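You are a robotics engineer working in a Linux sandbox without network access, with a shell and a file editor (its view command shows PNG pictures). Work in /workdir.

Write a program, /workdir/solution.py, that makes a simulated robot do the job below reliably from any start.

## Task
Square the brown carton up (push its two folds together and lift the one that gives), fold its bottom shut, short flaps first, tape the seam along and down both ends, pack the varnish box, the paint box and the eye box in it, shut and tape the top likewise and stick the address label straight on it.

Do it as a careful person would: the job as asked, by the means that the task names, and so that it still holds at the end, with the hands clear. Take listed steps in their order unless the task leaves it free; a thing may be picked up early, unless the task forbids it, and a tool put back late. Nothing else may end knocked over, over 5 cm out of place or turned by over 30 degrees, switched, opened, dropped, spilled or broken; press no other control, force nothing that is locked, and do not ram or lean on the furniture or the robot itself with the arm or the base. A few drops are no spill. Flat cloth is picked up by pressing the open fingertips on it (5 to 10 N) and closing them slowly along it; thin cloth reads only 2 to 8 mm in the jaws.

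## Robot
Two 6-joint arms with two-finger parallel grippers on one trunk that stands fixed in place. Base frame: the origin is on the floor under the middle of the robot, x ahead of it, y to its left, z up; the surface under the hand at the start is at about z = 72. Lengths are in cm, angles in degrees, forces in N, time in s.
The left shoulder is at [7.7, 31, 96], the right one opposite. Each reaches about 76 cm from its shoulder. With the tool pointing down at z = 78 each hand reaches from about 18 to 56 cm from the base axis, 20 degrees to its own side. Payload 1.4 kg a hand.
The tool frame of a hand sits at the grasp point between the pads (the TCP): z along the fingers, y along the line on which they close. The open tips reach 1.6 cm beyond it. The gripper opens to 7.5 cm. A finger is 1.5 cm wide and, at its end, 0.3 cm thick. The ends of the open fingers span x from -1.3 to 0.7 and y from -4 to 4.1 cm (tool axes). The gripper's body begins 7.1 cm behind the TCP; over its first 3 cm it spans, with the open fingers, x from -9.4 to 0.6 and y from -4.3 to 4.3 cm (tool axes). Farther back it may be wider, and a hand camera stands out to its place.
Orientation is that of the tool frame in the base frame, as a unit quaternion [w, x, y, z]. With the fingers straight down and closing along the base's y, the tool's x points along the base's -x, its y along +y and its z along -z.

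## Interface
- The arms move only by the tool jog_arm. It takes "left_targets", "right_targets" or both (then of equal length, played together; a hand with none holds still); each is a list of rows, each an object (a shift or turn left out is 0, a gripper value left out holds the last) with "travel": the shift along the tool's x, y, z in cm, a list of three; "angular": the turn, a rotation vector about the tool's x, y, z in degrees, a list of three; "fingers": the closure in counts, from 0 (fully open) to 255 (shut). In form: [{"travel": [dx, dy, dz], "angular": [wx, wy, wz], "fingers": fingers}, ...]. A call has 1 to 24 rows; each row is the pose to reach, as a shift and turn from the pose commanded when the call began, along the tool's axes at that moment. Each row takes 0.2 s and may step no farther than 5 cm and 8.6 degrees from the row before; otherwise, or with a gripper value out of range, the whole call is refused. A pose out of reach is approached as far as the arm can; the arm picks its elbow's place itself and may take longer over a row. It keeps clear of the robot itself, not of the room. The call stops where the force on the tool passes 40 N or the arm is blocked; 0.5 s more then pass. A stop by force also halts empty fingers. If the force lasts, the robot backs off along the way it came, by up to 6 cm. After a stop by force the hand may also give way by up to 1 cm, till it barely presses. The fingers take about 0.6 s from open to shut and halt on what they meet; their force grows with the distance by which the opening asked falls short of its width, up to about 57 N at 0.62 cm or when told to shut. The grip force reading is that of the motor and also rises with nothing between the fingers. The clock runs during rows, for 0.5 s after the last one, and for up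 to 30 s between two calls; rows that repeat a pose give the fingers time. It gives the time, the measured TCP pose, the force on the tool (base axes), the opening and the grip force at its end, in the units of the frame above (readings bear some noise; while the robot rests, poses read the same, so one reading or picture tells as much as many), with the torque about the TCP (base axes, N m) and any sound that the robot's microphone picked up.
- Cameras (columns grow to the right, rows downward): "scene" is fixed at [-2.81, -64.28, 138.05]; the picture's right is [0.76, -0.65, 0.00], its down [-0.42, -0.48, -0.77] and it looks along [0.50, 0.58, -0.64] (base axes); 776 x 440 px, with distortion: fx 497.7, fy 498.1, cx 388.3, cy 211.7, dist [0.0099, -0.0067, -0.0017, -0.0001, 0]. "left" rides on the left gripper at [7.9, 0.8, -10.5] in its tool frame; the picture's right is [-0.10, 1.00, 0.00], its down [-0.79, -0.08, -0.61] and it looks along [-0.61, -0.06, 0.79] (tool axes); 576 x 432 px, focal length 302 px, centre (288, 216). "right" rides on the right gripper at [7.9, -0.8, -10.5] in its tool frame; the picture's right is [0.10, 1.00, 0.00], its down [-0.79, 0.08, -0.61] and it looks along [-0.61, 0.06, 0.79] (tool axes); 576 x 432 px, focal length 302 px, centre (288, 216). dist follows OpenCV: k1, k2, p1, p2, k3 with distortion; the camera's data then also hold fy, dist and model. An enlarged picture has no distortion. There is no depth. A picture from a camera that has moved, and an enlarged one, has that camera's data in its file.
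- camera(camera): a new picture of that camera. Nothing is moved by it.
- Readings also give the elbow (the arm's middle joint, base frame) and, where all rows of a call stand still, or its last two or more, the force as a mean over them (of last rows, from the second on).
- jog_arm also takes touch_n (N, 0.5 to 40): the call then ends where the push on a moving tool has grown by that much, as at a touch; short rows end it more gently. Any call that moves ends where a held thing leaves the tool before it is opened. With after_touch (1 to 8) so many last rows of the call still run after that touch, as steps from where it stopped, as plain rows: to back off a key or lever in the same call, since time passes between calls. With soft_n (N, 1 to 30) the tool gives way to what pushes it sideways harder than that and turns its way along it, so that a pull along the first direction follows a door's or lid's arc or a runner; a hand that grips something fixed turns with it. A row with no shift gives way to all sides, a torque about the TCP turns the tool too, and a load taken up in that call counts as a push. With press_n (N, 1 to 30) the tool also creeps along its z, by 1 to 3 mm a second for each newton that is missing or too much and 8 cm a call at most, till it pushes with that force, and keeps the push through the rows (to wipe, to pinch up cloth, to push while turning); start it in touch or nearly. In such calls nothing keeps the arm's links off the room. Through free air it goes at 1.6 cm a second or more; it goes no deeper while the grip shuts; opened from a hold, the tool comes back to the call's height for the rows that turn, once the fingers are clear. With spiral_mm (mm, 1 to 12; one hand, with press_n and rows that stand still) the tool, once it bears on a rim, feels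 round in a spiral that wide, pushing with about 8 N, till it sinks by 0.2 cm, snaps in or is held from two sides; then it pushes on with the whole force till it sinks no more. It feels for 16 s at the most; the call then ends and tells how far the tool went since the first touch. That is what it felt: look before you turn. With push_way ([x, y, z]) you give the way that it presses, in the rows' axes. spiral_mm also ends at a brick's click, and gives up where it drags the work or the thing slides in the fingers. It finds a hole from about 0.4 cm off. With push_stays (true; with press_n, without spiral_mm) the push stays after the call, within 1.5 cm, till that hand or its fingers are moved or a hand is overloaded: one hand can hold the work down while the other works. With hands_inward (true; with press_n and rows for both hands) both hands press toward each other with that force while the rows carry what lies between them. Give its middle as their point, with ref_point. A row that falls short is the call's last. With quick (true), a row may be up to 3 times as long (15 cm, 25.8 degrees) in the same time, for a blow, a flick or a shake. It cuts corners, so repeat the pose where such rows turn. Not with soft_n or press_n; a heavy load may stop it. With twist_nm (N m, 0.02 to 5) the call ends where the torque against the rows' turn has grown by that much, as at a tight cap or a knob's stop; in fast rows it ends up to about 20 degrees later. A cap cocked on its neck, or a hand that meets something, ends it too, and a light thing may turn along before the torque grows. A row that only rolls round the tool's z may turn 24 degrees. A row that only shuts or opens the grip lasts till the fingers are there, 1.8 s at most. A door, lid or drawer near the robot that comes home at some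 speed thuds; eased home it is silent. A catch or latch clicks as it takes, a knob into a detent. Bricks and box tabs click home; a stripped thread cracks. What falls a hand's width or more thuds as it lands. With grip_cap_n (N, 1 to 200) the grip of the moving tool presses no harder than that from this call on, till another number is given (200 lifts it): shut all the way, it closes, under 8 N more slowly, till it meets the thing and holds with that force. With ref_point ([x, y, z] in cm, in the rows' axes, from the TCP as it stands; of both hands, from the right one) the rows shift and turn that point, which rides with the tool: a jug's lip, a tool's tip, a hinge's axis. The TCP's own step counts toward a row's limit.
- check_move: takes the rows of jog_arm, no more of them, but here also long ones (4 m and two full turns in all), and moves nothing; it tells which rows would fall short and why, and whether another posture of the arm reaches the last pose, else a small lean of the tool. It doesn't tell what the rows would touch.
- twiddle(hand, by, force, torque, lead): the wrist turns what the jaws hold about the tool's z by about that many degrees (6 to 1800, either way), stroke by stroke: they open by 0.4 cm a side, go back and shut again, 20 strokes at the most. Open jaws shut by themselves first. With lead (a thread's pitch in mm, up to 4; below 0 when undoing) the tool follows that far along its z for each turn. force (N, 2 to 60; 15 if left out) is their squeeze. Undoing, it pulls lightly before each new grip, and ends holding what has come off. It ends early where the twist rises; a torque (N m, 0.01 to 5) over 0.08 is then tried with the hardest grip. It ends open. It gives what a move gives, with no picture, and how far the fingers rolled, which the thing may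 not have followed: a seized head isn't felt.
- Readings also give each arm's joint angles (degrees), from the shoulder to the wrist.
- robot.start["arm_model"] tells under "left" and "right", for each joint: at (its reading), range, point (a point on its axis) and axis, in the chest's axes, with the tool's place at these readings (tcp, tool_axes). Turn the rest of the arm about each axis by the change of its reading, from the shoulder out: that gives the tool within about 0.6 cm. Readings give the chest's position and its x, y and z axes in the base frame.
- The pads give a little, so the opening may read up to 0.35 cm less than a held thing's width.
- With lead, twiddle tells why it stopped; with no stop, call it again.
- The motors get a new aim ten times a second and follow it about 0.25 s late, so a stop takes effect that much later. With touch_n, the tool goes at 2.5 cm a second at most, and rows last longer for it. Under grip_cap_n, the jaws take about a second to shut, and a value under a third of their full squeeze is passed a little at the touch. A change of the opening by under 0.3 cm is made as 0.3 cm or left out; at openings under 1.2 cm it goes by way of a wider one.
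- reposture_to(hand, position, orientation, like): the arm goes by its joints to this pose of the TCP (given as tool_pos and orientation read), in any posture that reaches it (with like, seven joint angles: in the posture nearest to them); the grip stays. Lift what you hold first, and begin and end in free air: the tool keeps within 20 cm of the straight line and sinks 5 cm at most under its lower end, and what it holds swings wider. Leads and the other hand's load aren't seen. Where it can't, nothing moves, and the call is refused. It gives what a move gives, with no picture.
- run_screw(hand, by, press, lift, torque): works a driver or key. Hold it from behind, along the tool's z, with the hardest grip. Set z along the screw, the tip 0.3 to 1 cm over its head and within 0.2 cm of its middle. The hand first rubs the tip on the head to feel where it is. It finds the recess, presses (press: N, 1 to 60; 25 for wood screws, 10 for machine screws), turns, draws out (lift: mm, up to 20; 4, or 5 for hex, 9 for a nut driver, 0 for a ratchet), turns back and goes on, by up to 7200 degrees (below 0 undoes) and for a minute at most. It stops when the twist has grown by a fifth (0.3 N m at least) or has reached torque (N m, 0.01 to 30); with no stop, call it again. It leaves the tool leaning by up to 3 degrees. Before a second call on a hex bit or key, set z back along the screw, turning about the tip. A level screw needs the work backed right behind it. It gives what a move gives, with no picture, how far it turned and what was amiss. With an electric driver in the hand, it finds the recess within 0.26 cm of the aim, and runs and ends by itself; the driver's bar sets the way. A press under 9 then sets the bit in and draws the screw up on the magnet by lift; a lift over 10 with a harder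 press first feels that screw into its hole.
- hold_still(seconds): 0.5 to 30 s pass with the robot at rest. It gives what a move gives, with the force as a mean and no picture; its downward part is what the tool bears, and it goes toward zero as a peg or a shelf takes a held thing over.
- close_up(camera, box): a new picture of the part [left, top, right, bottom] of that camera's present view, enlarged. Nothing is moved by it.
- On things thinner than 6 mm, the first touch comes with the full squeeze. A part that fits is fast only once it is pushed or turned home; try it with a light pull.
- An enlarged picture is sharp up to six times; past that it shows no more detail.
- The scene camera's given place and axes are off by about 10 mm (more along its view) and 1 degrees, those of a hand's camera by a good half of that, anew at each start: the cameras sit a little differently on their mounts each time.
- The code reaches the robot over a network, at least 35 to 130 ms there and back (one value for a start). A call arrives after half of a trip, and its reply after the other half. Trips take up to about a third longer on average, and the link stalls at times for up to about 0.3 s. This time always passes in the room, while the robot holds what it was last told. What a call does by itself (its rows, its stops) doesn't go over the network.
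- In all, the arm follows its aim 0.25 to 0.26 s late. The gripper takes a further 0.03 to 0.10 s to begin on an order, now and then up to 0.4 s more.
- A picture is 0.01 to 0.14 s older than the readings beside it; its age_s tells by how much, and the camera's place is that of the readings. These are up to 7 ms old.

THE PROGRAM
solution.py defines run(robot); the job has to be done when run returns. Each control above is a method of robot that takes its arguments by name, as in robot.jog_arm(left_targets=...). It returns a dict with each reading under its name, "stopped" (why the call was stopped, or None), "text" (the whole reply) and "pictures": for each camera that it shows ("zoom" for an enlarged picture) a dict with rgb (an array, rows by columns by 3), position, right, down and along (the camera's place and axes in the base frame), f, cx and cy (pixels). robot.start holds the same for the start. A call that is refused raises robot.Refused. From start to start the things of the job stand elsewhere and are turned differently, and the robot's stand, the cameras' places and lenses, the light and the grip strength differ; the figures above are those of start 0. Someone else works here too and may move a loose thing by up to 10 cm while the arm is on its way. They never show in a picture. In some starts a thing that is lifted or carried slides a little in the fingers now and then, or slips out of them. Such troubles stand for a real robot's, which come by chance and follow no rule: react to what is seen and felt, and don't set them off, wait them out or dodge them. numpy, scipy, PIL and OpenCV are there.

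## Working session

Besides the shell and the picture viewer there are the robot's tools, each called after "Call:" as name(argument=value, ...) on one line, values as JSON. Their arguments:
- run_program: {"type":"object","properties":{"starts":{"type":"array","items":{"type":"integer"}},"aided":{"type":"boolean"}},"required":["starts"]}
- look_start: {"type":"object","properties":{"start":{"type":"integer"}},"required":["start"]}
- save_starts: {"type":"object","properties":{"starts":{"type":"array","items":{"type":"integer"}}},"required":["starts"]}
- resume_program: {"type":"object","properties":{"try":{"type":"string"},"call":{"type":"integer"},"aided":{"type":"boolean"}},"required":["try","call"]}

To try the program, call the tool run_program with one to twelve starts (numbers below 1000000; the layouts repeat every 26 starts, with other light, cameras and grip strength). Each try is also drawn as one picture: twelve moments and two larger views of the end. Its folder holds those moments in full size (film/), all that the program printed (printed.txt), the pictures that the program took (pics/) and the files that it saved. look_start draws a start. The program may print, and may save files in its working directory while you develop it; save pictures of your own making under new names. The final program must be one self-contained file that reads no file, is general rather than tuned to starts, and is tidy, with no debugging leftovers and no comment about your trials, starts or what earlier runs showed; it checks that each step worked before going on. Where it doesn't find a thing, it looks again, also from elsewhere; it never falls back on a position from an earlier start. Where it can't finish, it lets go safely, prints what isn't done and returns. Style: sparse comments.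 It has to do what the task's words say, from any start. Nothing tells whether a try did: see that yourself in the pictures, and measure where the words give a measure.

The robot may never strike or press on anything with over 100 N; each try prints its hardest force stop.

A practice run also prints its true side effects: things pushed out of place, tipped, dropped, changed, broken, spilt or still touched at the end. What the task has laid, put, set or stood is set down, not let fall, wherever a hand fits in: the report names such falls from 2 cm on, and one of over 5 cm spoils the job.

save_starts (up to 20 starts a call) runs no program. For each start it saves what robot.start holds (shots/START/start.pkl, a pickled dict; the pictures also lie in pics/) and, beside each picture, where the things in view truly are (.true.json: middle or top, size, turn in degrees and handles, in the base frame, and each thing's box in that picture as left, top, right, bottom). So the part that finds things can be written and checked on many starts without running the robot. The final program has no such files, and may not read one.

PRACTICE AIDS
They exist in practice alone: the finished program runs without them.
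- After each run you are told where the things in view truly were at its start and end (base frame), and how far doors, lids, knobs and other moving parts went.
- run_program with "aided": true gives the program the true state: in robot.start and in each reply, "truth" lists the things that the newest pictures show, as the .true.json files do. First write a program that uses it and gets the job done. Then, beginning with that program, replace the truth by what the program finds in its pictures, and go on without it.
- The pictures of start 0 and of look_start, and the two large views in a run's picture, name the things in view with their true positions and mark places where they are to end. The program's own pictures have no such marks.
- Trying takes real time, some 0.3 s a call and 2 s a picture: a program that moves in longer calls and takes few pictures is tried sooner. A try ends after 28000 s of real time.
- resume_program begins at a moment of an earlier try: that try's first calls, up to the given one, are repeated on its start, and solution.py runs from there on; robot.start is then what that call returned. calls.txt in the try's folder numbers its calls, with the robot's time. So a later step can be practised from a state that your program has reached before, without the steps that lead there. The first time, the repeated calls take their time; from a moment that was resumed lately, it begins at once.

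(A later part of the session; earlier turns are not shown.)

```bash
cd /workdir && cat src/g_move.py src/h_fold.py
```

```text
# ----------------------------------------------------------- moving things

END = vec(-0.3, 0, 1.6)


def side_grips(tilt, way, place):
    """Grips across a thing's y, the camera toward its +x or -x and raised by the tilt."""
    return pose(place, axes(vec(way * sin(tilt), 0, -cos(tilt)), vec(way, 0, 0)))


def tip_grips(hand, pitch, lean, roll):
    """Orientations in which the edge of the closed fingertips lies flat on an end wall."""
    return rot(Y, pitch - 90) @ rot(X, -SIDE[hand] * lean) @ DOWN @ rot(Z, roll)


TURN = 82  # the hands' share of a quarter turn; the table does the rest
TURN_KEYS = {h: np.array([tip_at(vec(0, y * SIDE[h], z), tip_grips(h, pitch, 41, 0), END) for z, pitch in ((7.85, 24), (12.6, 106)) for y in (11, 14.5)]) for h in HANDS}


class Mover(World):
    def go(self, hand, T, gap=None, pace=1.0):
        """Travel, while the other hand is idle."""
        if clearance(hand, inverse(hand, T)[0], 7.5, self.other(hand), load=self.arms[hand].load) < 5:
            self.park(OTHER[hand])
        self.travel(hand, T, self.obstacles(), gap, pace)

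    def still_there(self, hand, thing):
        """Check a thing's place from where the hand is. True if it lies about as expected."""
        expected, views = thing.at, [self.picture(hand), self.picture('scene')]
        if not thing.track(views) and not thing.find(views, self.ruled_out(thing)):
            self.search(thing)
            return False
        d, a = apart(expected, thing.at)
        return d < 2 and a < 12

    def pick(self, hand, thing, grips, cost, onward):
        """Lift a thing by the best of the grips, each of which has poses to reach later on. Gives its number."""
        arm, opening = self.arms[hand], min(thing.width + 3, 7.5)
        for _ in range(6):
            poses = (thing.at @ grips)[:, None]
            paths = np.concatenate([shifted(poses, 7 * Z), poses, onward], 1)
            i = self.choose(hand, paths, cost, opening, self.clutter(thing), self.carton.blocks() if self.carton else ())
            arm.empty()
            self.go(hand, paths[i, 0], opening)
            if not self.still_there(hand, thing):
                continue
            T = thing.at @ grips[i]
            self.line({hand: shifted(T, 4 * Z)})
            self.line({hand: T}, step=1.3, rest=1)
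            if arm.tip[2] < apply(T, TIP)[2] + 1:
                self.grip(hand, 0, 6, grip_cap_n=thing.squeeze)
                if abs(arm.gap - thing.width) < 0.7:
                    arm.take(thing, grips[i])
                    thing.at = None
                    self.line({hand: shifted(T, 6 * Z)}, step=1.2)
                    return i
                self.grip(hand, opening)
            self.line({hand: shifted(T, 7 * Z)})
        raise Halt(f'the {thing.name} cannot be picked up')

    def release(self, hand, goal):
        """Lower the held thing the last bit, let go and rise."""
        arm = self.arms[hand]
        thing, T = arm.held, goal @ arm.grip
        self.line({hand: T}, step=1.2)
        self.line({hand: T}, {hand: -(arm.weight + 2) * Z}, rest=2)
        thing.at = flat(*goal[:2, 3], heading(goal[:3, 0]), goal[2, 3])
        arm.empty()
        self.line({hand: T}, gaps={hand: thing.width + 1.4}, rest=2)
        self.line({hand: shifted(T, 6 * Z)}, step=1.5)

    def put(self, hand, goal):
        self.go(hand, shifted(goal @ self.arms[hand].grip, 5 * Z), pace=0.7)
        self.release(hand, goal)

    def shift(self, hand, thing, grips, cost, goals, goal_cost):
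        """Move a thing to the best of the goals."""
        gaps = thing.gaps(goals, self.obstacles(thing))
        goal_cost = goal_cost + np.maximum(4.5 - gaps, 0) ** 2 + OUT_OF_REACH * (gaps < 1)
        i, j = grid(np.arange(len(grips)), np.argsort(goal_cost)[:500])
        onward = (goals[j] @ grips[i])[:, None]
        k = self.pick(hand, thing, grips[i], cost[i] + goal_cost[j], np.concatenate([shifted(onward, 5 * Z), onward], 1))
        self.put(hand, goals[j[k]])

    def shift_box(self, box, goals, goal_cost):
        tilt, way, along = grid(np.arange(-30, 31, 10), (-1, 1), np.linspace(-1, 1, 3) * (box.high[0] - 2.2))
        grips = side_grips(tilt, way, vec(along, 0, box.grip_height))
        self.shift('left', box, grips, (tilt / 25) ** 2 + (along / 1.5) ** 2, goals, goal_cost)

    def clear(self, zone):
        """Set the boxes that lie in the zone aside. Gives how many were moved."""
        for moved in range(6):
            blocking = [b for b in self.boxes if b.at is not None and b.gaps(b.at[None], zone)[0] < 0]
            if not blocking:
                return moved
            box = max(blocking, key=lambda b: b.gaps(b.at[None], self.obstacles(b))[0])
            goals = flat(*grid(np.arange(self.edge + 5, 60, 2), np.arange(0, 43, 2), np.arange(0, 360, 30)))
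            d, a = apart(goals, box.at)
            self.shift_box(box, goals, (d / 15) ** 2 + (a / 120) ** 2 + OUT_OF_REACH * (box.gaps(goals, zone) < 1.5))
        raise Halt('the boxes stay in the way')

    def station(self, x, y, yaw, size, keys=None):
        """The place nearest to this one where the carton has that much room and the hands reach the key poses."""
        dx, dy, turn = grid(np.arange(0, 8), np.arange(-10, 13), np.arange(-15, 16, 3))
        frames, fixed = flat(x + dx, y + dy, yaw + turn), self.clutter(self.flat, *self.boxes)
        gaps = Thing('space', (-size[0], -size[1], 0), (*size, 8)).gaps(frames, fixed)
        cost = (dx / 2) ** 2 + (dy / 4) ** 2 + (turn / 8) ** 2 + 2 * np.maximum(2 - gaps, 0) ** 2
        i = best_path({h: frames[:, None] @ poses for h, poses in (keys or {}).items()}, cost, 0, fixed, margin=1.5)[0]
        return dict(x=x + dx[i], y=y + dy[i], yaw=yaw + turn[i])

    def carry(self, goal, bias=0.0):
        """Move the carton between two fingertips. Between lying and standing, its near side is turned up. A bias skews it to the left."""
        start = self.carton
        turn = TURN * (start.lying != goal.lying)
        t = np.linspace(0, 1, 2 + int(max(turn / 2.5, abs(goal.yaw - start.yaw) / 3, norm(vec(goal.x - start.x, goal.y - start.y)) / 1.5)))
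        outline = np.concatenate([apply(inv(start.middle) @ T, corners(-half, half)) for name in HINGES for T, half, _ in start.panels(name)])
        tilts = spin(Y, turn * t - 90 * start.lying)
        heights = 1.15 + turn / 60 - apply(tilts[:, None], outline)[..., 2].min(1)
        frames = flat(*np.linspace((start.x, start.y, start.yaw), (goal.x, goal.y, goal.yaw), len(t)).T, TABLE + heights) @ tilts
        frames = np.concatenate([[start.middle], frames, [pose(goal.middle[:3, 3] - 0.2 * Z, frames[-1, :3, :3])]])
        balance = (start.lower - start.near) / 90 if turn else 1.8
        points = {h: apply(inv(start.middle) @ start.hinge(h), vec(-0.4, -bias, balance - 4.7)) for h in HANDS}
        grips = {}
        for h in HANDS:
            pitch, lean, roll = grid(np.arange(0, 120, 2), np.arange(29, 56, 6), (0, 180))
            local = tip_at(points[h], start.middle[:3, :3].T @ start.at[:3, :3] @ tip_grips(h, pitch, lean, roll), END)[:, None]
            keys = frames[np.linspace(0, len(frames) - 1, 6).astype(int)]
            paths = np.concatenate([keys @ local, keys[[0, -1]] @ shifted(local, 3.5 * SIDE[h] * Y)], 1)
            self.arms[h].point = END
            grips[h] = local[self.choose(h, paths, ((lean - 41) / 6) ** 2, 0, self.clutter(), margin=1.5), 0]
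        at = lambda M, out=0.0: {h: M @ shifted(grips[h], out * SIDE[h] * Y) for h in HANDS}
        squeeze = lambda M, lift: {h: 7 * M[:3, :3] @ unit(points[OTHER[h]] - points[h]) + lift * Z for h in HANDS}
        self.bring(at(frames[0], 3.5), dict(left=0, right=0))
        self.line(at(frames[0]), step=1)
        self.line(at(frames[0]), squeeze(frames[0], 0), rest=1)
        if self.follow({h: [(at(M)[h], squeeze(M, 0.6)[h]) for M in frames[1:-1]] for h in HANDS}):
            self.line(at(frames[-1]), squeeze(frames[-1], -0.8), step=0.8, rest=2)
        self.line(at(frames[-1]), rest=1)
        self.line(at(frames[-1], 3.5), step=1.2)
        self.carton = goal


# ---------------------------------------------------- squaring and folding

# Each hand meets its fold with the corner of one fingertip, at the height that makes the right fold give.
FOLD_GAPS = dict(left=0.2, right=1.25)
FOLD_POINTS = {h: vec(0, -SIDE[h] * (FOLD_GAPS[h] / 2 + 0.3), 1.6) for h in HANDS}
FOLD_LEANS = {h: rot(X, lean) @ rot(Y, -3) @ DOWN for h, lean in dict(left=-26, right=29).items()}
FLANK = np.array([(0.6, 0.7, -3.4), (0.6, -0.7, -3.4), (-4.6, 0.7, -3.4), (-4.6, -0.7, -3.4)]) - END
HEEL, POINT = vec(-9.4, 0, -6.9), vec(-1.25, 0, 1.6)
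PALM = (HEEL + POINT) / 2


def at_fold(hand, y, z):
    return tip_at(vec(-1, y, z), FOLD_LEANS[hand], FOLD_POINTS[hand])


def flanks(H, Rs):
    """The most and the least that the closed fingers' sides lean inward from a hinge frame's z."""
    local = FLANK @ np.swapaxes(H[:3, :3].T @ Rs, 1, 2)
    slopes = angle(local[..., 0], local[..., 2])
    return slopes.max(1), slopes.min(1)


def on_flap(H, R, flank, a, lift=0.0):
    """The pose in which the fingers bear on a flap that is folded by a."""
    f = np.maximum(flank, a)
    back = np.interp(a, (0, 90, 110), (2.0, 2.3, 2.7))
    return tip_at(apply(H, FLAP * vec(sin(a), 0, cos(a)) - back * vec(sin(f), 0, cos(f)) + (0.4 + lift) * vec(-cos(f), 0, sin(f))), R, END)


OPENING_KEYS = dict(left=np.array([at_fold('left', *p) for p in ((20, 0.4), (17, 0.4), (20, 7))] + [*shifted(TURN_KEYS['left'][:2], 6 * Y)]),
                    right=np.array([at_fold('right', *p) for p in ((-20.5, 7), (-20.5, 1), (-3, 15.5), (8, 11))] + [*shifted(TURN_KEYS['right'][:2], 6 * Y)]))


class Folder(Mover):
    def opening_place(self):
        """The nearest place where the flat carton can be opened by both hands."""
        now, fixed = self.flat.at, self.clutter(self.flat, *self.boxes)
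        dx, dy, turn = grid(np.arange(-12, 7, 1.5), np.arange(-14, 21, 2), np.arange(-32, 33, 4))
        frames = shifted(now @ spin(Z, turn), vec(dx, dy, 0))
        effort = norm(vec(dx, dy, turn / 3))
        cost = effort / 5 + 4 * (effort > 0) + 4 * np.maximum(1.5 - self.flat.gaps(frames, fixed), 0) ** 2 + np.maximum(self.edge + 8 - frames[:, 0, 3], 0) ** 2
        return frames[best_path({h: frames[:, None] @ OPENING_KEYS[h] for h in HANDS}, cost, 1, fixed, margin=1.5)[0]]

    def look_at_flat(self):
        views = self.views_of(self.flat.at[:3, 3])
        if not self.flat.track(views) and not self.flat.find(views, self.ruled_out(self.flat)):
            self.search(self.flat)

    def slide_flat(self, goal):
        """Slide the flat carton over the table under two fingertips."""
        frames, Rs, paths, avoid = np.array([self.flat.at, goal]), leanings(np.arange(0, 41, 10)), {}, self.clutter(self.flat)
        for h in ('right', 'left'):
            i, x = grid(np.arange(len(Rs)), (-4, 0))
            down = frames @ tip_at(vec(x, 11 * SIDE[h], 1), Rs[i], END)[:, None]
            options = np.concatenate([shifted(down[:, :1], 5 * Z), down, shifted(down[:, 1:], 5 * Z)], 1)
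            paths[h] = options[self.choose(h, options, norm(Rs[i, :, 2] - unit(vec(0.3, -0.3 * SIDE[h], -1))) * 5 + np.abs(Rs[i, 1, 0]) - x / 4, 0, avoid)]
            self.arms[h].point, avoid = END, avoid + swept(h, paths[h][1:3])
        at = lambda k: {h: paths[h][k] for h in HANDS}
        self.bring(at(0), dict(left=0, right=0))
        self.line(at(1), dict(left=-4 * Z, right=-4 * Z), step=1.5, rest=1)
        pull = {h: -4 * Z + 2 * unit(apply(p[2], END) - apply(p[1], END) - 0.1 * Z) for h, p in paths.items()}
        for _ in range(3):
            self.line(at(2), pull, step=1, rest=1)
            pull = {h: pull[h] + 2 * (apply(paths[h][2], END) - self.arms[h].tip) * (1, 1, 0) for h in HANDS}
        self.line(at(2), dict(left=-2 * Z, right=-2 * Z))
        self.line(at(3), step=1.5)
        self.flat.at = goal

    def open_flat(self, force):
        """Push the two folds together, lift the right one and take it over until the creases have yielded. True if it gave."""
        K, arms = self.flat.at, self.arms
        across = K[:3, 1]
        at = lambda left, right: dict(left=K @ at_fold('left', *left), right=K @ at_fold('right', *right))
        here = lambda: [apply(inv(K), arms[h].tip)[1:] for h in HANDS]
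        squeeze = lambda f, down: dict(left=-f * across - (3 + f / 4) * Z, right=f * across - down * Z)
        for h in HANDS:
            arms[h].point = FOLD_POINTS[h]
        self.bring(at((20, 7), (-20.5, 7)), FOLD_GAPS)
        self.line(at((20, 2), (-20.5, 3)))
        self.line(at((20, -0.5), (-20.5, 0.1)), step=1, rest=1)
        left, right = here()
        self.line(at((16.5, left[1] - 0.6), (-16.5, right[1] - 0.5)), step=1, rest=1)
        left, right = here()
        self.line(at(left, right), squeeze(12, 2), rest=1)
        self.line(at(left, right + (0, 3)), squeeze(14, 0), step=0.7, rest=1)
        for f in range(16, force + 1, 2):
            self.line(at(left, right + (0, 3)), squeeze(f, 0), rest=1)
        left, crease = here()[0], vec(here()[1][0] + 15 * cos(17), right[1] - 0.5)
        radius = lambda a: 15 * vec(-cos(a), sin(a))
        for a, f in ((24, 14), (35, 10), (50, 8), (65, 6), (80, 5)):
            self.line(at(left, crease + radius(a)), squeeze(f, f * a / 70), step=1.5)
            if norm(here()[1] - crease - radius(a)) > 2.2:
                self.line({h: arm.at for h, arm in arms.items()})
                self.line({h: shifted(arm.aim, 4 * SIDE[h] * across + 3 * Z) for h, arm in arms.items()})
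                return False
        crease = here()[1] - radius(87)
        push = lambda a: dict(right=K[:3, 1:3] @ (0.2 * radius(a + 90) - 0.7 * radius(a)) if a < 115 else -9 * Z)
        self.line({'right': at(left, crease + radius(87))['right']}, push(87))
        self.line({'left': at(left + (2.5, 6), crease)['left']})
        x, y, _ = apply(K, vec(0, left[0] - 12.3, 0))
        self.carton, self.flat.at = Carton(x, y, heading(K[:3, 0]), lying=True), None
        self.park('left')
        for a in (100, 112, 124, 137):
            self.line({'right': at(left, crease + radius(a))['right']}, push(a), step=1.2)
        for a, out in ((115, 1.02), (98, 1.3)):
            self.line({'right': at(left, crease + out * radius(a))['right']}, step=1.5)
        self.carton = replace(self.carton, skew=-9)
        return True

    def square_up(self):
        self.fold_place = self.station(max(37, self.edge + 8.5), -14, 3, (15, 16), TURN_KEYS)
        for force in (20, 24, 28):
            for _ in range(5):
                self.look_at_flat()
                goal = self.opening_place()
                zone = [block(blend(self.flat.at, goal, t) @ pose(vec(0, 3 * t, 0)), (26, 37 + 7 * t, 20)) for t in (0.3, 0.65, 1)]
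                zone += [block(flat(**self.fold_place), (30, 32, 20)), *swept('left', [*goal @ OPENING_KEYS['left'], *flat(**self.fold_place) @ TURN_KEYS['left']])]
                if self.clear(zone):
                    continue
                if max(apart(goal, self.flat.at)) < 0.5:
                    break
                self.slide_flat(goal)
            if self.open_flat(force):
                self.look()
                return
        raise Halt('the folds do not give')

    def stand_square(self):
        """Turn the carton bottom up, and leave it square enough for its flaps to fold."""
        place = self.fold_place
        self.carry(Carton(**place), 0.7)
        for _ in range(4):
            carton = self.look()
            if abs(carton.skew) < 3.5 and apart(carton.at, flat(**place))[0] < 4:
                return
            self.carry(Carton(**place), 1.5 if carton.skew < 3 else 0)

    def plan_fold(self, hand, name, end, avoid=(), slope=52, at_first=()):
        """The hand's track for folding a flap, and the lean of its flank. Some blocks are in the way only at first."""
        Rs = leanings(np.arange(0, 65, 8))
        i, aside = grid(np.arange(len(Rs)), (3, 5, 7) if at_first else (0,))
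        H = self.carton.hinge(name) @ pose(aside[:, None] * Y)
        flank, back = (slopes[i] for slopes in flanks(H[0], Rs))
        paths = np.stack([on_flap(H, Rs[i], flank, a, lift) for a, lift in ((0, 3), (0, 0), (end / 1.8, 0), (end / 1.3, 0), (end, 0), (end / 2, 3.5))], 1)
        cost = ((flank - slope) / 10) ** 2 + (np.maximum(-55 - back, 0) / 5) ** 2 + (aside / 5) ** 2
        if at_first:
            near = np.flatnonzero((cost < 8) & (inverse(hand, paths)[1].min(1) > 0))
            cost += OUT_OF_REACH
            cost[near] += 2 * np.maximum(1 - clearance(hand, inverse(hand, paths[near, 1:3])[0], 0, at_first).min(1), 0) ** 2 - OUT_OF_REACH
        k = self.choose(hand, paths, cost, 0, [*self.clutter(), *avoid, *self.carton.flap_blocks(name)], self.carton.blocks(()), 1.5)
        return lambda a, lift=0.0: on_flap(H[k], Rs[i[k]], flank[k], a, lift), flank[k]

    def plan_backing(self, hand, name, avoid):
        """Poses before and at the top of a wall, where a fingertip keeps the carton from sliding."""
        H, Rs = self.carton.hinge(name), leanings(np.arange(0, 73, 8))
        paths = np.stack([tip_at(apply(H, vec(-d, 0, -1.0 if getattr(self.carton, name) < 20 else -1.8)), Rs, END) for d in (3.5, 0.4)], 1)
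        cost = (np.maximum(flanks(H, Rs)[0] + 12, 0) / 5) ** 2
        return paths[self.choose(hand, paths, cost, 0, self.clutter() + avoid, self.carton.blocks(), 1.5)]

    def push_flap(self, hand, name, track, flank, end, slack=1.0):
        """Take a flap round with as much force as it needs. Gives the angle reached."""
        arm, holder, Q = self.arms[hand], self.arms[OTHER[hand]], self.carton.hinge(name)[:3, :3]
        angles = np.arange(0, 125)
        tips = apply(np.array([track(a) for a in angles]), END)
        now, force, most, bearing = norm(tips - arm.tip).argmin(), 4.5, 9, holder.force * Z
        for _ in range(20):
            goal = min(now + 15, end)
            lean = np.clip(goal - 5, flank, 92)
            push = force * Q @ vec(cos(lean), 0, -sin(lean))
            back = bearing - Q[:, 0] * max(push @ Q[:, 0] - slack, 0)
            self.line({hand: track(goal), holder.hand: holder.aim}, {hand: push, holder.hand: back}, step=1, rest=1)
            now = norm(tips - arm.tip).argmin()
            if now > end - 6 or (force >= most and goal - now >= 6):
                break
            force = np.clip(force + 0.12 * (goal - now - 3), 3.5, most)
        return now

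    def let_up(self, tracks, reached):
        for a, lift in ((0.9, 0.5), (0.7, 1), (0.45, 3.5)):
            self.line({h: track(a * reached, lift) for h, track in tracks.items()}, step=1.2)

    def fold(self, hand, name, end):
        """Fold a flap while the other hand backs the opposite wall."""
        holder = OTHER[hand]
        track, flank = self.plan_fold(hand, name, end)
        backing = self.plan_backing(holder, OTHER[name], swept(hand, [track(a) for a in (0, 45, end)]))
        start = max(getattr(self.carton, name) - 10, 0)
        self.left.point = self.right.point = END
        self.bring({hand: track(start, 3), holder: backing[0]}, dict(left=0, right=0))
        self.line({hand: track(start), holder: backing[1]}, step=1)
        reached = self.push_flap(hand, name, track, flank, end)
        self.let_up({hand: track, holder: lambda *_: backing[1]}, reached)
        self.line({holder: backing[0]})
        self.carton = replace(self.carton, **{name: 0.53 * reached})

    def palm(self):
        """The right hand's poses away from, above and on both short flaps, which its fingertip and its heel hold down."""
        lean, way = grid(np.arange(-10, 11, 5), (-10, -5, 0))
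        along = unit(POINT - HEEL)
        Rs = rot(Z, way) @ rot(Y, lean) @ rot(Z, 180) @ np.stack([-Y, -along, np.cross(Y, along)])
        paths = np.stack([self.carton.rim @ tip_at(vec(x, y, z), Rs, PALM) for x, y, z in ((1.8, -5, 11), (2.2, 0, 4.5), (3.6, 0, 0))], 1)
        return paths[self.choose('right', paths, (lean / 4) ** 2 + (way / 4) ** 2, 0, self.clutter())]

    def trap_short_flaps(self):
        """Hold the short flaps down, bring the near flap over their edges, and fold it on once the right hand has left."""
        away, above, down = self.palm()
        self.carton = replace(start := self.carton, left=95, right=95)
        track, flank = self.plan_fold('left', 'near', 90, swept('right', [away]), 60, swept('right', [above, down]))
        self.carton, self.left.point, self.right.point = start, END, PALM
        self.bring(dict(left=track(0, 3), right=away), dict(left=0, right=0))
        self.line({'right': above}, step=1.5)
        self.line({'right': down}, {'right': -10 * Z}, step=0.7, rest=2)
        self.line({'left': track(0)}, step=1)
        reached = self.push_flap('left', 'near', track, flank, 56, 1.5)
        self.line({'left': track(reached), 'right': down}, {'left': -3 * Z, 'right': -7 * Z})
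        self.line({'right': above}, step=1.2)
        self.line({'right': away})
        if reached > 34:
            reached = self.push_flap('left', 'near', track, 80, 90, 99)
        self.let_up({'left': track}, reached)
        self.carton = replace(start, left=85, right=85, near=0.53 * reached)

    def shut(self, place):
        """Fold the short flaps, then the long ones over them, so far that they stay."""
        for _ in range(12):
            c = self.look(*HINGES)
            if norm(vec(*apart(c.at, flat(**place))) / (4, 10)) > 1:
                self.carry(replace(c, **place))
            elif min(c.left, c.right) < 47:
                name = 'right' if c.right < 47 else 'left'
                self.fold(name, name, 110)
            elif c.near < 32 or min(c.left, c.right) < 78:
                self.trap_short_flaps()
            elif c.far < 32:
                self.fold('right', 'far', 90)
            else:
                return
        raise Halt('the flaps do not stay folded')
```

```bash
cd /workdir && cat dev.py tools/b.py tools/dry.py tools/o.sh tools/r.sh tools/ns.py exp/j1.py exp/j2.py
```

```text
# ---- development only
import pickle, time, traceback, dataclasses
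np.set_printoptions(precision=2, suppress=True, linewidth=190)
DRY = globals().get("DRY", False)
G = dict(n=0, truth={}, gauge=pose(), mem={}, clock=0)


def print(*a):
    with open('out.txt', 'a') as f:
        f.write(' '.join(str(x) for x in a) + '\n')


def patch(cls):
    def deco(f):
        old = getattr(cls, f.__name__)
        setattr(cls, f.__name__, lambda s, *a, **k: f(s, old, *a, **k))
    return deco


def state_of(g):
    arms = {h: {k: (v.name if k == 'held' and v else v) for k, v in vars(a).items()} for h, a in g.arms.items()}
    plain = {k: v for k, v in vars(g).items() if k in ('mounts', 'greys', 'edge', 'home', 'label', 'fold_place', 'tape_place', 'pack_place')}
    return dict(G={k: G[k] for k in ('n', 'gauge', 'mem', 'clock')}, errors=dict(ERRORS), arms=arms, plain=plain, things={n: t.at for n, t in g.things.items()},
                carton=g.carton and dataclasses.asdict(g.carton))


def restore(g, st):
    G.update(st['G']); ERRORS.update(st['errors']); vars(g).update(st['plain'])
    for h, a in st['arms'].items():
        vars(g.arms[h]).update(a, held=g.things.get(a['held']))
    for n, at in st['things'].items():
        g.things[n].at = at
    g.carton = st['carton'] and Carton(**st['carton'])


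def note(g, cam=None, stage=None):
    if DRY:
        return
    r = {k: v for k, v in G['last'].items() if k not in ('pictures', 'text')} if cam else {}
    pics = {c: {k: v for k, v in p.items() if k != 'rgb'} for c, p in G['last'].get('pictures', {}).items()} if cam else {}
    with open('log.pkl', 'ab') as f:
        pickle.dump(dict(state_of(g), n=G['n'], r=r, pics=pics, cam=cam, stage=stage), f)


@patch(Rig)
def call(g, old, name, **k):
    r = G['last'] = old(g, name, **k)
    G['n'] += 1
    G['clock'] = r.get('clock', G['clock'])
    if r.get('truth'):
        G['now'] = {t['name'].replace('brown carton ', ''): t for t in r['truth']}
        G['truth'].update(G['now'])
    if r.get('stopped'):
        print('STOP', G['n'], r['stopped'][:130], [f.name for f in traceback.extract_stack() if f.name not in ('<lambda>', 'call', 'follow')][-4:])
    if name in ('camera', 'close_up'):
        note(g, k['camera'])
    return r


_best = best_path


def best_path(paths, *a, **k):
    i, score = _best(paths, *a, **k)
    if score > (6 if DRY else 12):
        print('  score %.0f' % score, list(paths), [f.name for f in traceback.extract_stack() if f.name not in ('<lambda>', 'choose', 'best_path')][-2:],
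              *[int(inverse(h, p[i])[1].min()) for h, p in paths.items()], *[clearance(h, inverse(h, p[i])[0], *a[1:5]).round(1) for h, p in paths.items()],
              *['z', next(iter(paths.values()))[i][0, :3, 2], 'x', next(iter(paths.values()))[i][0, :3, 0]] * DRY)
    return i, score


@patch(Rig)
def travel(g, old, hand, *a, **k):
    try:
        old(g, hand, *a, **k)
    finally:
        if g.lack > 0.8:
            print('  lack %.1f' % g.lack, hand, [f.name for f in traceback.extract_stack() if f.name not in ('<lambda>', 'travel')][-3:])


def show(g, tag='', hands=HANDS):
    for h in hands:
        a = g.arms[h]
        print('   ', G['n'], tag, h[0], a.tip, 'err', a.tip - apply(a.aim, a.point), 'felt', a.felt().round(1), 'gap', a.gap)


def true_frames():
    T, o = G['truth'], {}
    for n, k, d in (('leaflet', 'leaflet', 90), ('label feeder', 'address label', 90), ('tape gun', 'red tape gun', 0), *[(b, b, 0) for b in BOXES]):
        if k in T:
            o[n] = flat(*T[k]['centre'][:2], T[k]['yaw'] + d) @ pose(vec(2.6 * (n == 'label feeder'), 0, 0))
    if 'inside' in T:
        o['flat carton'] = flat(*T['inside']['top'][:2], T['inside']['yaw'] + 90) @ pose(vec(4.5, -7.5, 0))
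    return o


def true_carton():
    """Text on the carton's true state, in the program's frame."""
    t = G.get('now', {})
    th = next((t[k]['now'] for k in ('right wall', 'left wall') if k in t), 180 - t['back wall']['now'] if 'back wall' in t else 90)
    d, n = vec(0, -cos(th), sin(th)) * 15, vec(0, sin(th), cos(th)) * 0.175
    mid = dict(front=vec(0, 0, 0.175), left=vec(0, 10.5, 0.35) + d / 2 + n, right=vec(0, -10.5, 0.35) + d / 2 - n, back=vec(0, 0, 0.525) + d)
    P = [(vec(-4.5, 0, 7.8), t['inside']['top'])] if 'inside' in t else []
    for w, m in mid.items():
        k = 'brown carton' if w == 'front' else w + ' wall'
        if k in t:
            P.append((m, t[k]['centre']))
        for e, s in (('bottom', -1), ('top', 1)):
            if f'{w} {e} flap' in t:
                P.append((m + X * s * (5.1 if w in ('front', 'back') else 4.7), t[f'{w} {e} flap']['pivot']))
    if len(P) < 3:
        return None, 'unseen'
    A, B = np.array([p[0] for p in P]), np.array([p[1] for p in P], float)
    R = Rotation.align_vectors(B - B.mean(0), A - A.mean(0))[0].as_matrix()
    K = G['gauge'] @ pose(B.mean(0) - R @ A.mean(0), R)
    C = apply(K, d / 2 + 0.35 * Z)
    return pose(C, K[:3, :3]), '(%.1f %.1f z%.1f) yaw %.1f skew %.1f up %.2f ' % (*C, heading(K[:3, 1]) - 90, th - 90, K[2, 0]) + ' '.join(sorted(
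        '%s%s=%.0f' % (n.split()[-2][0].upper(), n[0], v['now']) for n, v in t.items() if 'flap' in n and abs(v['now']) > 2.5))


def tell(g, tag, cam='scene'):
    """A picture for the truth's sake."""
    if not DRY and G['truth']:
        g.call('camera', camera=cam)
        print('   ', G['n'], tag, true_carton()[1])


def text(c):
    return '(%.1f %.1f) yaw %.1f skew %.1f n%.0f f%.0f l%.0f r%.0f' % (c.x, c.y, c.yaw, c.skew, c.near, c.far, c.left, c.right)


@patch(Carton)
def fitted(c, old, *a, **k):
    if DRY:
        return c, 1
    t0 = time.process_time()
    new, like = old(c, *a, **k)
    print(G['n'], 'SEEN', text(new), 'like %.2f %.0fs' % (like, time.process_time() - t0), '| TRUE', true_carton()[1] if G['truth'] else '')
    return new, like


@patch(Thing)
def match(t, old, *a, **k):
    if DRY:
        return True
    ok = old(t, *a, **k)
    true = true_frames().get(t.name)
    if not G['mem'].get('surveyed'):
        G['mem'].setdefault('q', []).append('%s%s%.2f' % (t.name[:2], '+-'[not ok], t.quality[1]))
        return ok
    err = '' if true is None or not ok else inv(G['gauge'] @ true) @ t.at
    print(G['n'], 'seen', t.name, ok, np.round(t.quality, 2), '' if isinstance(err, str) else 'err %.1f %.1f yaw %.1f' % (*err[:2, 3], wrap(heading(err[:3, 0]), 180)))
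    return ok


@patch(World)
def survey(g, old):
    old(g)
    G['mem']['surveyed'] = True
    true = true_frames()
    names = [n for n in true if n != 'leaflet']
    if names:
        A, B = np.array([true[n][:3, 3] for n in names]), np.array([g.things[n].at[:3, 3] for n in names])
        a, b = A - A.mean(0), B - B.mean(0)
        R = rot(Z, angle(np.cross(a, b)[:, 2].sum(), (a * b).sum()))
        G['gauge'] = pose(B.mean(0) - R @ A.mean(0), R)
    print(*G['mem'].get('q', []))
    print('edge', g.edge, *['%s(%.0f,%.0f,%.0f)' % (n[:4], *t.at[:2, 3], heading(t.at[:3, 0])) +
                            ('e%.1f' % apart(G['gauge'] @ true[n], t.at)[0] if n in true else '') for n, t in g.things.items()])


for _cls, _name in [(Mover, 'carry'), (Mover, 'pick'), (Mover, 'release'), (Folder, 'slide_flat'), (Folder, 'open_flat'), (Folder, 'fold'), (Folder, 'trap_short_flaps'), (World, 'search')]:
    def _wrap(old=getattr(_cls, _name), name=_name):
        def f(g, *a, **k):
            print(G['n'], '>', name, *[text(x) if isinstance(x, Carton) else x.name if isinstance(x, Thing) else x[:2, 3].round(1) if np.shape(x) == (4, 4) else x
                                      for x in a if np.ndim(x) == 0 or np.shape(x) == (4, 4)])
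            return old(g, *a, **k)
        return f
    setattr(_cls, _name, _wrap())


@patch(Folder)
def plan_fold(g, old, *a, **k):
    track, flank = old(g, *a, **k)
    if len(a) > 5:
        print('  flank %.0f' % flank, apply(inv(g.carton.rim), apply(track(0), END)), track(0)[:3, 2], clearance('left', inverse('left', np.array([track(0), track(50)]))[0], 0, a[5]))
    return track, flank


def staged(cls, stages):
    def run(robot):
        g = G['g'] = cls(robot)
        G['truth'] = {t['name'].replace('brown carton ', ''): t for t in robot.start.get('truth') or []}
        first = 0
        if STATE:
            st = pickle.loads(bytes.fromhex(STATE))
            restore(g, st)
            first = [n for n, _ in stages].index(st['stage'])
        try:
            for name, step in stages[first:]:
                print('==', name, 'call', G['n'], 't', G['clock'])
                note(g, stage=name)
                step(g)
            print('== end call', G['n'], 't', G['clock'])
            note(g, stage='end')
        except Exception as e:
            print('HALT' if isinstance(e, Halt) else 'CRASH', repr(e), [(f.name, f.lineno) for f in traceback.extract_tb(e.__traceback__) if f.name not in ('<lambda>', 'f')][1:])
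    return run
import sys,pickle,glob
# usage: b.py exp.py [try stage [as-stage]]
st=''
if len(sys.argv)>2:
    d=glob.glob(f'/workdir/runs/{sys.argv[2]}*')[0]
    f=open(d+'/log.pkl','rb')
    while True:
        e=pickle.load(f)
        if e['stage']==sys.argv[3] or str(e['n'])==sys.argv[3]: break
    e['stage']=sys.argv[-1]
    st=pickle.dumps(e).hex();print(d.split('/')[-1],'call',e['n'])
src=''.join(open(f).read() for f in sorted(glob.glob('/workdir/src/*.py')))+f"\nSTATE='{st}'\n"+open('/workdir/dev.py').read()
for p in sys.argv[1].split(','): src+='\n'+open('/workdir/'+p).read()
open('/workdir/solution.py','w').write(src)
compile(src,'s','exec')
"""dry.py layouts [v]: kinematic dry run of solution.py (hands go exactly to their aims) to catch Halts."""
import os;os.environ['OMP_NUM_THREADS']=os.environ['OPENBLAS_NUM_THREADS']='1'
import sys,pickle,json,glob,traceback,time,types
from multiprocessing import Pool
src=open('/workdir/solution.py').read()
def one(s):
    start=pickle.load(open(f'/workdir/shots/{s}/start.pkl','rb'));start.pop('truth',None)
    os.makedirs(f'/tmp/dry{s}',exist_ok=True);os.chdir(f'/tmp/dry{s}')
    for f in glob.glob('*'): os.remove(f)
    mod=types.ModuleType('sol');sys.modules['sol']=mod;M=vars(mod);M['DRY']=True;exec(compile(src,'/workdir/solution.py','exec'),M)
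    n=[0,0,0];np=M['np']
    def call(self,name,**a):
        n[0]+=1;M['G']['n']+=1;n[1]+=len(a.get('left_targets') or a.get('right_targets') or [])
        for h,arm in self.arms.items():
            arm.angles=arm.q
            for r in a.get(h+'_targets',[]):
                if 'fingers' in r: arm.gap=max(7.5*(1-r['fingers']/255),arm.held.width if arm.held else M['G'].get('width',0))
        M['G']['width']=0
        return dict(stopped=None,text='')
    M['Rig'].call=call
    def picture(self,*a,**k): n[2]+=1
    M['World'].picture=picture
    old=M['Mover'].still_there
    og=M['Rig'].grip
    def still(self,hand,thing): M['G']['thing']=thing;n[2]+=2;return True
    def grip(self,hand,gap,*a,**k):
        if gap==0 and 'thing' in M['G']: M['G']['width']=M['G'].pop('thing').width
        return og(self,hand,gap,*a,**k)
    M['Mover'].still_there=still;M['Rig'].grip=grip
    def survey(g):
        F,g.edge=pickle.load(open('/workdir/cache/layouts.pkl','rb'))[s]
        for k,T in F.items(): g.things[k].at=T@M['pose']((0,-7.5*(k=='flat carton'),0))
        for a in g.arms.values(): a.angles=M['REST'];a.restart()
    M['World'].survey=survey
    for k,f in M.get('DRY_PATCHES',{}).items(): setattr(M['Job'],k,f)
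    t=time.time()
    M['run'](types.SimpleNamespace(start=start,Refused=Exception))
    out=open('out.txt').read().splitlines()
    if len(sys.argv)<3: out=[l for l in out if l.startswith(('  score','  lack','HALT','CRASH')) or 'slide' in l]
    return f'--- {s} calls {n[0]} rows {n[1]} pics {n[2]} cpu {time.time()-t:.0f}\n'+'\n'.join(l[:220] for l in out)
L=range(26) if sys.argv[1]=='all' else [int(x)%26 for x in sys.argv[1].split(',')]
with Pool(2,maxtasksperchild=1) as p:
    for r in p.imap(one,L): print(r.strip(),flush=True)
#!/bin/bash
# o.sh NNN [grep -v pattern] [from-stage]: compact logs of a batch of tries
cd /workdir; for d in runs/$1*; do echo "#### ${d#runs/}"; sed -n "/^== ${3:-}/,\$p" $d/out.txt | sed 's/ like/ L/; s/skew/sk/g; s/up -*1.00 //; s/SEEN.*\( L [0-9.]*\).*| TRUE/\1/; s/ z84.6//; s/ n0 f0 l0 r0//; s/\[ */[/g; s/  */ /g' | grep -v "${2:-zzz}" | cut -c1-190; done
#!/bin/bash
# r.sh [sed-range] [cols] [scale]: show the newest try
cd /workdir; D=$(ls -d runs/* | tail -1); echo $D; cat $D/out.txt 2>/dev/null | sed "s/top //; s/\[ *-*0\.[0-9]* *-*0\.[0-9]* *-*1\. *\] roll -*0//; s/\[ */[/g; s/  */ /g" | cut -c1-200
[ -n "$1" ] && python3 tools/mont.py /tmp/m.png ${2:-3} ${3:-0.6} $(ls $D/pics/*.png | grep -v /000_ | sed -n "$1")
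"""from ns import *: the final code's names, for offline use."""
import glob,json,pickle,sys,os,time,types
exec(compile(''.join(open(f).read() for f in sorted(glob.glob('/workdir/src/*.py'))),'/tmp/all.py','exec'))
open('/tmp/all.py','w').write(''.join(open(f).read() for f in sorted(glob.glob('/workdir/src/*.py'))))
np.set_printoptions(precision=2,suppress=True,linewidth=170)
ERRORS.update({h:(pose(),np.zeros(6)) for h in HANDS})
def log(t):
    f=open(glob.glob(f'/workdir/runs/{t}*')[0]+'/log.pkl','rb');L=[]
    while True:
        try: L.append(pickle.load(f))
        except EOFError: return L
def views_of(run):
    """All pictures of a try as (unplaced) Views, with .truth, .n"""
    d=glob.glob(f'/workdir/runs/{run}*')[0];V=[]
    fs=sorted(f for f in glob.glob(d+'/pics/*.png') if '/000_' not in f)
    L=[e for e in log(run) if e['pics']]
    for f,e in zip(fs[len(fs)-len(L):],L):
        cam,p=next(iter(e['pics'].items()));arms={}
        for h in HANDS:
            a=arms[h]=types.SimpleNamespace(**e['arms'][h])
            if not hasattr(a,'reported'): a.reported=a.at;a.angles=ideal_inverse(h,a.at)[0]
        v=View(e.get('cam') or ('scene' if cam=='zoom' else cam),{**p,'rgb':cv2.imread(f)[:,:,::-1]},arms);v.truth,v.n,v.zoom,v.entry=e['r'].get('truth'),e['n'],cam=='zoom',e;V.append(v)
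    return V
def save(f,im): cv2.imwrite(f,np.ascontiguousarray(im[:,:,::-1]))
def sheet(ims,cols,w=384,f='/tmp/m.png'):
    ims=[cv2.resize(i,(w,w*i.shape[0]//i.shape[1]),interpolation=cv2.INTER_AREA) for i in ims];H=max(i.shape[0] for i in ims)
    ims=[np.pad(i,((0,H-i.shape[0]),(0,0),(0,0))) for i in ims];ims+=[ims[0]*0]*(-len(ims)%cols)
    save(f,np.concatenate([np.concatenate(ims[i:i+cols],1) for i in range(0,len(ims),cols)]))
def cal(s):
    V,mounts,E,P=pickle.load(open(f'/workdir/cache/cal{s}.pkl','rb'));ERRORS.update(E)
    return V,mounts,P,{t['name']:t for v in V for t in v.truth or []}
def outline(v,parts,im=None,col=(0,255,0),k=1):
    im=cv2.resize(v.rgb,None,fx=k,fy=k,interpolation=cv2.INTER_CUBIC) if im is None else im
    for faces,_ in parts:
        px,d=v.project(faces[0])
        if (d>1).all(): cv2.polylines(im,list((((px+.5)*k-.5)*16).round().astype(np.int32)),True,col,1,cv2.LINE_AA,4)
    return im
def crop(v,im,P,k=1,m=15):
    px=v.project(P.reshape(-1,3))[0];c=(px.min(0)+px.max(0))/2;r=max(np.ptp(px,axis=0))/2+m
    return cv2.warpAffine(im,np.array([[1,0,-(c[0]-r)*k],[0,1,-(c[1]-r)*k]]).round(),(int(2*r*k),)*2)
def truth_frames(T):
    o={}
    c=T['brown carton inside'];o['flat carton']=flat(*c['top'][:2],c['yaw']+90)@pose(vec(4.5,0,0))
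    for n,k,d in(('leaflet','leaflet',90),('label feeder','address label',90),('tape gun','red tape gun',0),*[(b,b,0) for b in('varnish box','paint box','eye box')]):
        if k in T: o[n]=flat(*T[k]['centre'][:2],T[k]['yaw']+d)@pose(vec(2.6*(n=='label feeder'),0,0))
    return o
Job = Folder
run = staged(Job, [('survey', lambda g: g.survey()), ('square', lambda g: g.square_up()), ('stand', lambda g: g.stand_square()), ('shut', lambda g: g.shut(g.fold_place))])
Job = Folder
@patch(Rig)
def line(g, old, goals, *a, **k):
    r = old(g, goals, *a, **k)
    if G.get('trace'):
        g.call('camera', camera='scene')
        C = inv(g.carton.rim)
        print(G['n'], true_carton()[1].replace('up 1.00', ''), *[f"{h[0]} {apply(C, g.arms[h].tip).round(1)} e{(g.arms[h].tip - apply(g.arms[h].aim, g.arms[h].point)).round(1)} F{g.arms[h].felt().round(0)}" for h in HANDS])
    return r
def t(g):
    G['trace'] = 1
    g.trap_short_flaps()
    G['trace'] = 0
    g.look(*HINGES)
run = staged(Job, [('t', t)])
```

```bash
cd /workdir && cat old/gun.py old/tape1.py; ls runs | tail -30; ls cache shots | head -60
```

```text
ROLLER = vec(14.1, -5, 0)
GUN_RODS = [(vec(-14.5, -1.7, 0), vec(-2.5, -1.7, 0), 1.9), (vec(3.4, 0.8, 0), vec(3.5, 0.8, 0), 5.5), (vec(8, -2.5, 0), vec(13, -4.5, 0), 2.6)]


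def gun_grip(tilt, along, turned=1):
    return pose(vec(along, -1.7, -0.4), axes(vec(sin(tilt), 0, -cos(tilt)), vec(turned * cos(tilt), 0, turned * sin(tilt))))


def gun_at(B, y, z, phi, x=0):
    """The gun with its roller's middle at (x, y, z) of the carton and its handle phi above the way ahead."""
    u, v = vec(0, -cos(phi), -sin(phi)), vec(0, -sin(phi), cos(phi))
    return B @ tip_at(vec(x, y, z), np.stack([u, v, np.cross(u, v)], -1), ROLLER)


def true_gun(g):
    t = next(t for n, t in g.things().items() if 'tape gun' in n)
    return flat(*t['centre'][:2], t['yaw'], t['centre'][2])


def take_gun(g, G, B, rim, avoid):
    tilt, along = grid(np.arange(5, 36, 2.5), np.arange(-9, -4.4, 0.5))
    grips = gun_grip(tilt, along)
    stroke = [gun_at(B, y, rim + z, phi) for y, z, phi in ((-14, -5, 95), (-12, 1, 95), (0, 1.3, 70), (12, 1, 46), (12, -5, 46), (13, -5, 65))]
    paths = np.stack([P @ grips for P in (shifted(G, 7 * Z), G, *stroke)], 1)
    i, score = best_path('right', paths, ((tilt - 22) / 15) ** 2 + ((along + 5) / 3) ** 2, 5, [], margin=1)
    print('gun', score, tilt[i], along[i], inverse('right', paths[i])[1].round())
    arm = g.right
    arm.point = TIP
    g.travel('right', paths[i, 0], avoid + [rod_block(apply(G, a), apply(G, b), r) for a, b, r in GUN_RODS], gap=6)
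    g.pic('right')
    G = G if DRY else true_gun(g)
    paths[i, :2] = shifted(G, 7 * Z) @ grips[i], G @ grips[i]
    g.line({'right': paths[i, 0]})
    g.line({'right': paths[i, 1]}, step=1.5, rest=1)
    g.grip('right', 0, rows=5, grip_cap_n=200)
    if arm.gap < 1.5 and not DRY:
        raise Halt('missed the gun')
    H = inv(grips[i])
    arm.point, arm.weight, arm.weight_at = apply(H, ROLLER), 5.4, apply(H, vec(2.5, 0, 0))
    arm.load = [(apply(H, a), apply(H, b), r) for a, b, r in GUN_RODS]
    g.line({'right': paths[i, 0]}, step=1.2, rest=1)
    g.mem['grip'] = grips[i]


def hold_shut(g, B, rim, A, avoid, y=6.5):
    lean, way, roll = grid(np.arange(20, 61, 5), np.arange(-20, 21, 10), (90, 270))
    Rs = B[:3, :3] @ rot(Z, way) @ rot(X, -lean) @ DOWN @ rot(Z, roll)
    paths = np.stack([tip_at(apply(B, vec(0, y, rim + z)), Rs) for z in (8, 0.4)], 1)
    i, score = best_path('left', paths, ((lean - 45) / 10) ** 2 + (way / 10) ** 2, 7.5, avoid, carton_blocks(B, rim, dict(near=90, far=90)))
    print('hold', score, lean[i], way[i], roll[i], Rs[i][:, 2], Rs[i][:, 0])
    g.left.point = TIP
    g.travel('left', paths[i, 0], avoid + carton_blocks(B, rim, A), gap=7.5)
    g.line({'left': paths[i, 1]}, {'left': -12 * Z}, step=0.8, rest=2)


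def held_gun(g):
    """True pose of the held gun."""
    t = next((t for n, t in g.things().items() if 'tape gun' in n), None)
    G0 = g.right.at @ inv(g.mem['grip'])
    if t is None or DRY:
        return G0
    d = np.array(t['handles'][0]) - t['centre']
    def miss(w):
        R = Rotation.from_rotvec(w, degrees=True).as_matrix() @ G0[:3, :3]
        return [*(R @ vec(-9.33, -1.72, 0) - d) / 0.08, (np.degrees(np.arccos(R[2, 2])) - t['tilt']) / 0.5, sin(heading(R[:, 0]) - t['yaw']) * norm(R[:2, 0]) * 100, *(w / 4)]
    return pose(t['centre'], Rotation.from_rotvec(least_squares(miss, np.zeros(3)).x, degrees=True).as_matrix() @ G0[:3, :3])


def tell(g, tag, cam='scene', box=None):
    B = box_frame(g, tag, cam)
    G = inv(B) @ held_gun(g)
    print('     roller', apply(G, ROLLER).round(1), 'phi %.0f' % angle(-G[2, 0], -G[1, 0]), 'w', G[:3, 2].round(2), 'felt', (B[:3, :3].T @ g.right.felt()).round(1), (B[:3, :3].T @ g.left.felt()).round(1),
          [t for n, t in g.things().items() if 'tape' in n and 'gun' not in n])
    return B


def plan_steady(g, B, rim, avoid):
    Rs = leanings(np.arange(16, 73, 8), 20, 30)
    i, x, y = grid(np.arange(len(Rs)), (-5.6, 5.6), (-7, -3, 1))
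    paths = np.stack([tip_at(apply(B, vec(x, y, rim + z)), Rs[i], END) for z in (4, 0.3)], 1)
    low = (FLANK @ np.swapaxes(Rs, 1, 2))[..., 2].min(1)[i]
    j, score = best_path('left', paths, (np.maximum(1 - low, 0) * 3) ** 2 + (Rs[i, 2, 2] + 1) * 2, 0, avoid, carton_blocks(B, rim, dict(near=90, far=90)), margin=1.5)
    print('steady', score, x[j], y[j], Rs[i[j]][:, 2], Rs[i[j]][:, 0])
    return paths[j]
@guarded
def run(g):
    rim = 17.6
    A = dict(near=47, far=38, left=90, right=90)
    avoid = [block(flat(72, -22, 0, 85.3), (14, 42, 26.5)), block(flat(69.2, -22, 0, 76), (19.3, 42, 8))]
    B = box_frame(g, 'free')
    B1 = flat(40, -15, 38)
    carry(g, [shifted(blend(B, B1, t), Z * min(0.8, 6 * t, 6 - 6 * t)) for t in np.linspace(0, 1, 15)], 14, carton_blocks(B, rim, A), avoid)
    B = B1 if DRY else box_frame(g, 'moved')
    blocks = avoid + carton_blocks(B, rim, A)
    take_gun(g, flat(40.1, -54.9, 8, 74.9), B, rim, blocks)
    hold_shut(g, B @ pose(vec(-0.5, 0, 0)), rim, A, avoid)
    g.line({'left': g.left.aim}, {'left': -7 * Z}, gaps={'left': 3.2}, rest=3, grip_cap_n=200)
    g.line({'left': g.left.aim}, {'left': -15 * Z}, rest=1)
    g.travel('right', gun_at(B, -16, rim - 4, 95) @ g.mem['grip'], blocks)
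    g.line({'right': g.right.aim}, rest=1)
    B = B1 if DRY else tell(g, 'start')
    Q = B[:3, :3]
    H = inv(held_gun(g)) @ g.right.at
    g.mem['grip'] = H
    g.right.point = apply(inv(H), ROLLER)
    off = np.zeros(3)
    at = lambda y, z, phi: shifted(gun_at(B, y, rim + z, phi) @ H, Q @ off)

    def go(y, z, phi, F=NO_FORCE, free=(1, 1, 1), step=0.6, **k):
        g.line({'right': at(y, z, phi)}, {'right': Q @ F}, step=step, turn=4, **k)
        off[:] += 0.7 * vec(*free) * (vec(0, y, rim + z) - apply(inv(B), g.right.tip))
    look = lambda y: zoom_at(g, 'scene', apply(B, vec(0, y, 15)), 85)
    go(-14, -5, 95)
    go(-12.3, -5, 95, vec(0, 5, 0), (1, 0, 1), rest=1); tell(g, 'press')
    go(-12.3, -2.7, 95, vec(0, 5, 0.5), (1, 0, 1))
    go(-12.3, -0.6, 95, vec(0, 5, 0.5), (1, 0, 1)); tell(g, 'up')
    go(-12.2, 0, 95, vec(0, 1, 0), (1, 0, 0))
    go(-11.8, 1.8, 95, vec(0, 0.5, 0), (1, 0, 1)); tell(g, 'corner')
    go(-10, 1.8, 95, vec(0, 0.5, -1), (1, 1, 0)); tell(g, 'over')
    for y in (-9.5, -7, -4.5, -2):
        go(y, 1.5, 95, vec(0, 0.8, -8), (1, 1, 0))
    tell(g, 'top'); look(-7)
    rest = [at(-2, 1.6, 95), at(4, 1.6, 70), at(11, 1.6, 46), at(12.4, -5, 46), at(13, -5, 62)]
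    sweep = sum((arm_blocks('right', inverse('right', T)[0], 2.2, g.right.load) for T in rest), [])
    plan = plan_steady(g, B, rim, avoid + sweep)
    g.line({'left': shifted(g.left.aim, 3 * Z + 2 * Q[:, 1])}, step=1.2)
    g.left.point = END
    g.travel('left', plan[0], avoid + carton_blocks(B, rim, dict(near=90, far=90)), gap=0)
    g.line({'left': plan[1]}, {'left': -15 * Z}, step=1); tell(g, 'steady')
    for y, phi in ((0.5, 86), (3, 76), (5.5, 66), (8, 56), (10, 47)):
        go(y, 1.5, phi, vec(0, 0.8, -8), (1, 1, 0))
    tell(g, 'end'); look(3)
    go(10.5, 1.5, 46, vec(0, 0, -1), (1, 1, 0))
    go(12.4, 1, 46, NO_FORCE, (1, 1, 0))
    go(12.4, -0.6, 46, NO_FORCE, (1, 0, 1)); tell(g, 'round')
    go(12.3, -0.6, 46, vec(0, -5, 0), (1, 0, 1))
    go(12.3, -2.8, 46, vec(0, -5, -0.5), (1, 0, 1))
    go(12.3, -5, 46, vec(0, -5, -0.5), (1, 0, 1)); tell(g, 'down'); g.pic('left')
    go(12.5, -5, 62, vec(0, -5, 0), (1, 0, 1)); tell(g, 'cut'); g.pic('left')
    go(16, -5, 62); tell(g, 'away'); g.pic('left')
    go(18, 6, 70, step=1.5); tell(g, 'away'); g.pic('left'); look(0)
046_start30
047_start30
048_start30
049_start30
050_start30
051_start30
052_start30
053_start30
054_start30
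055_start26
055_start27
055_start29
055_start33
055_start38
055_start46
056_start26
056_start28
056_start31
056_start35
056_start40
056_start51
057_start26
058_start26
059_start26
060_start26
061_start28
061_start30
061_start35
061_start39
061_start40
cache:
cal26.pkl
cal27.pkl
cal29.pkl
cal33.pkl
cal38.pkl
cal46.pkl
layouts.pkl

shots:
0
1
10
11
12
13
14
15
16
17
18
19
2
20
21
22
23
24
25
3
4
5
6
7
8
9
```

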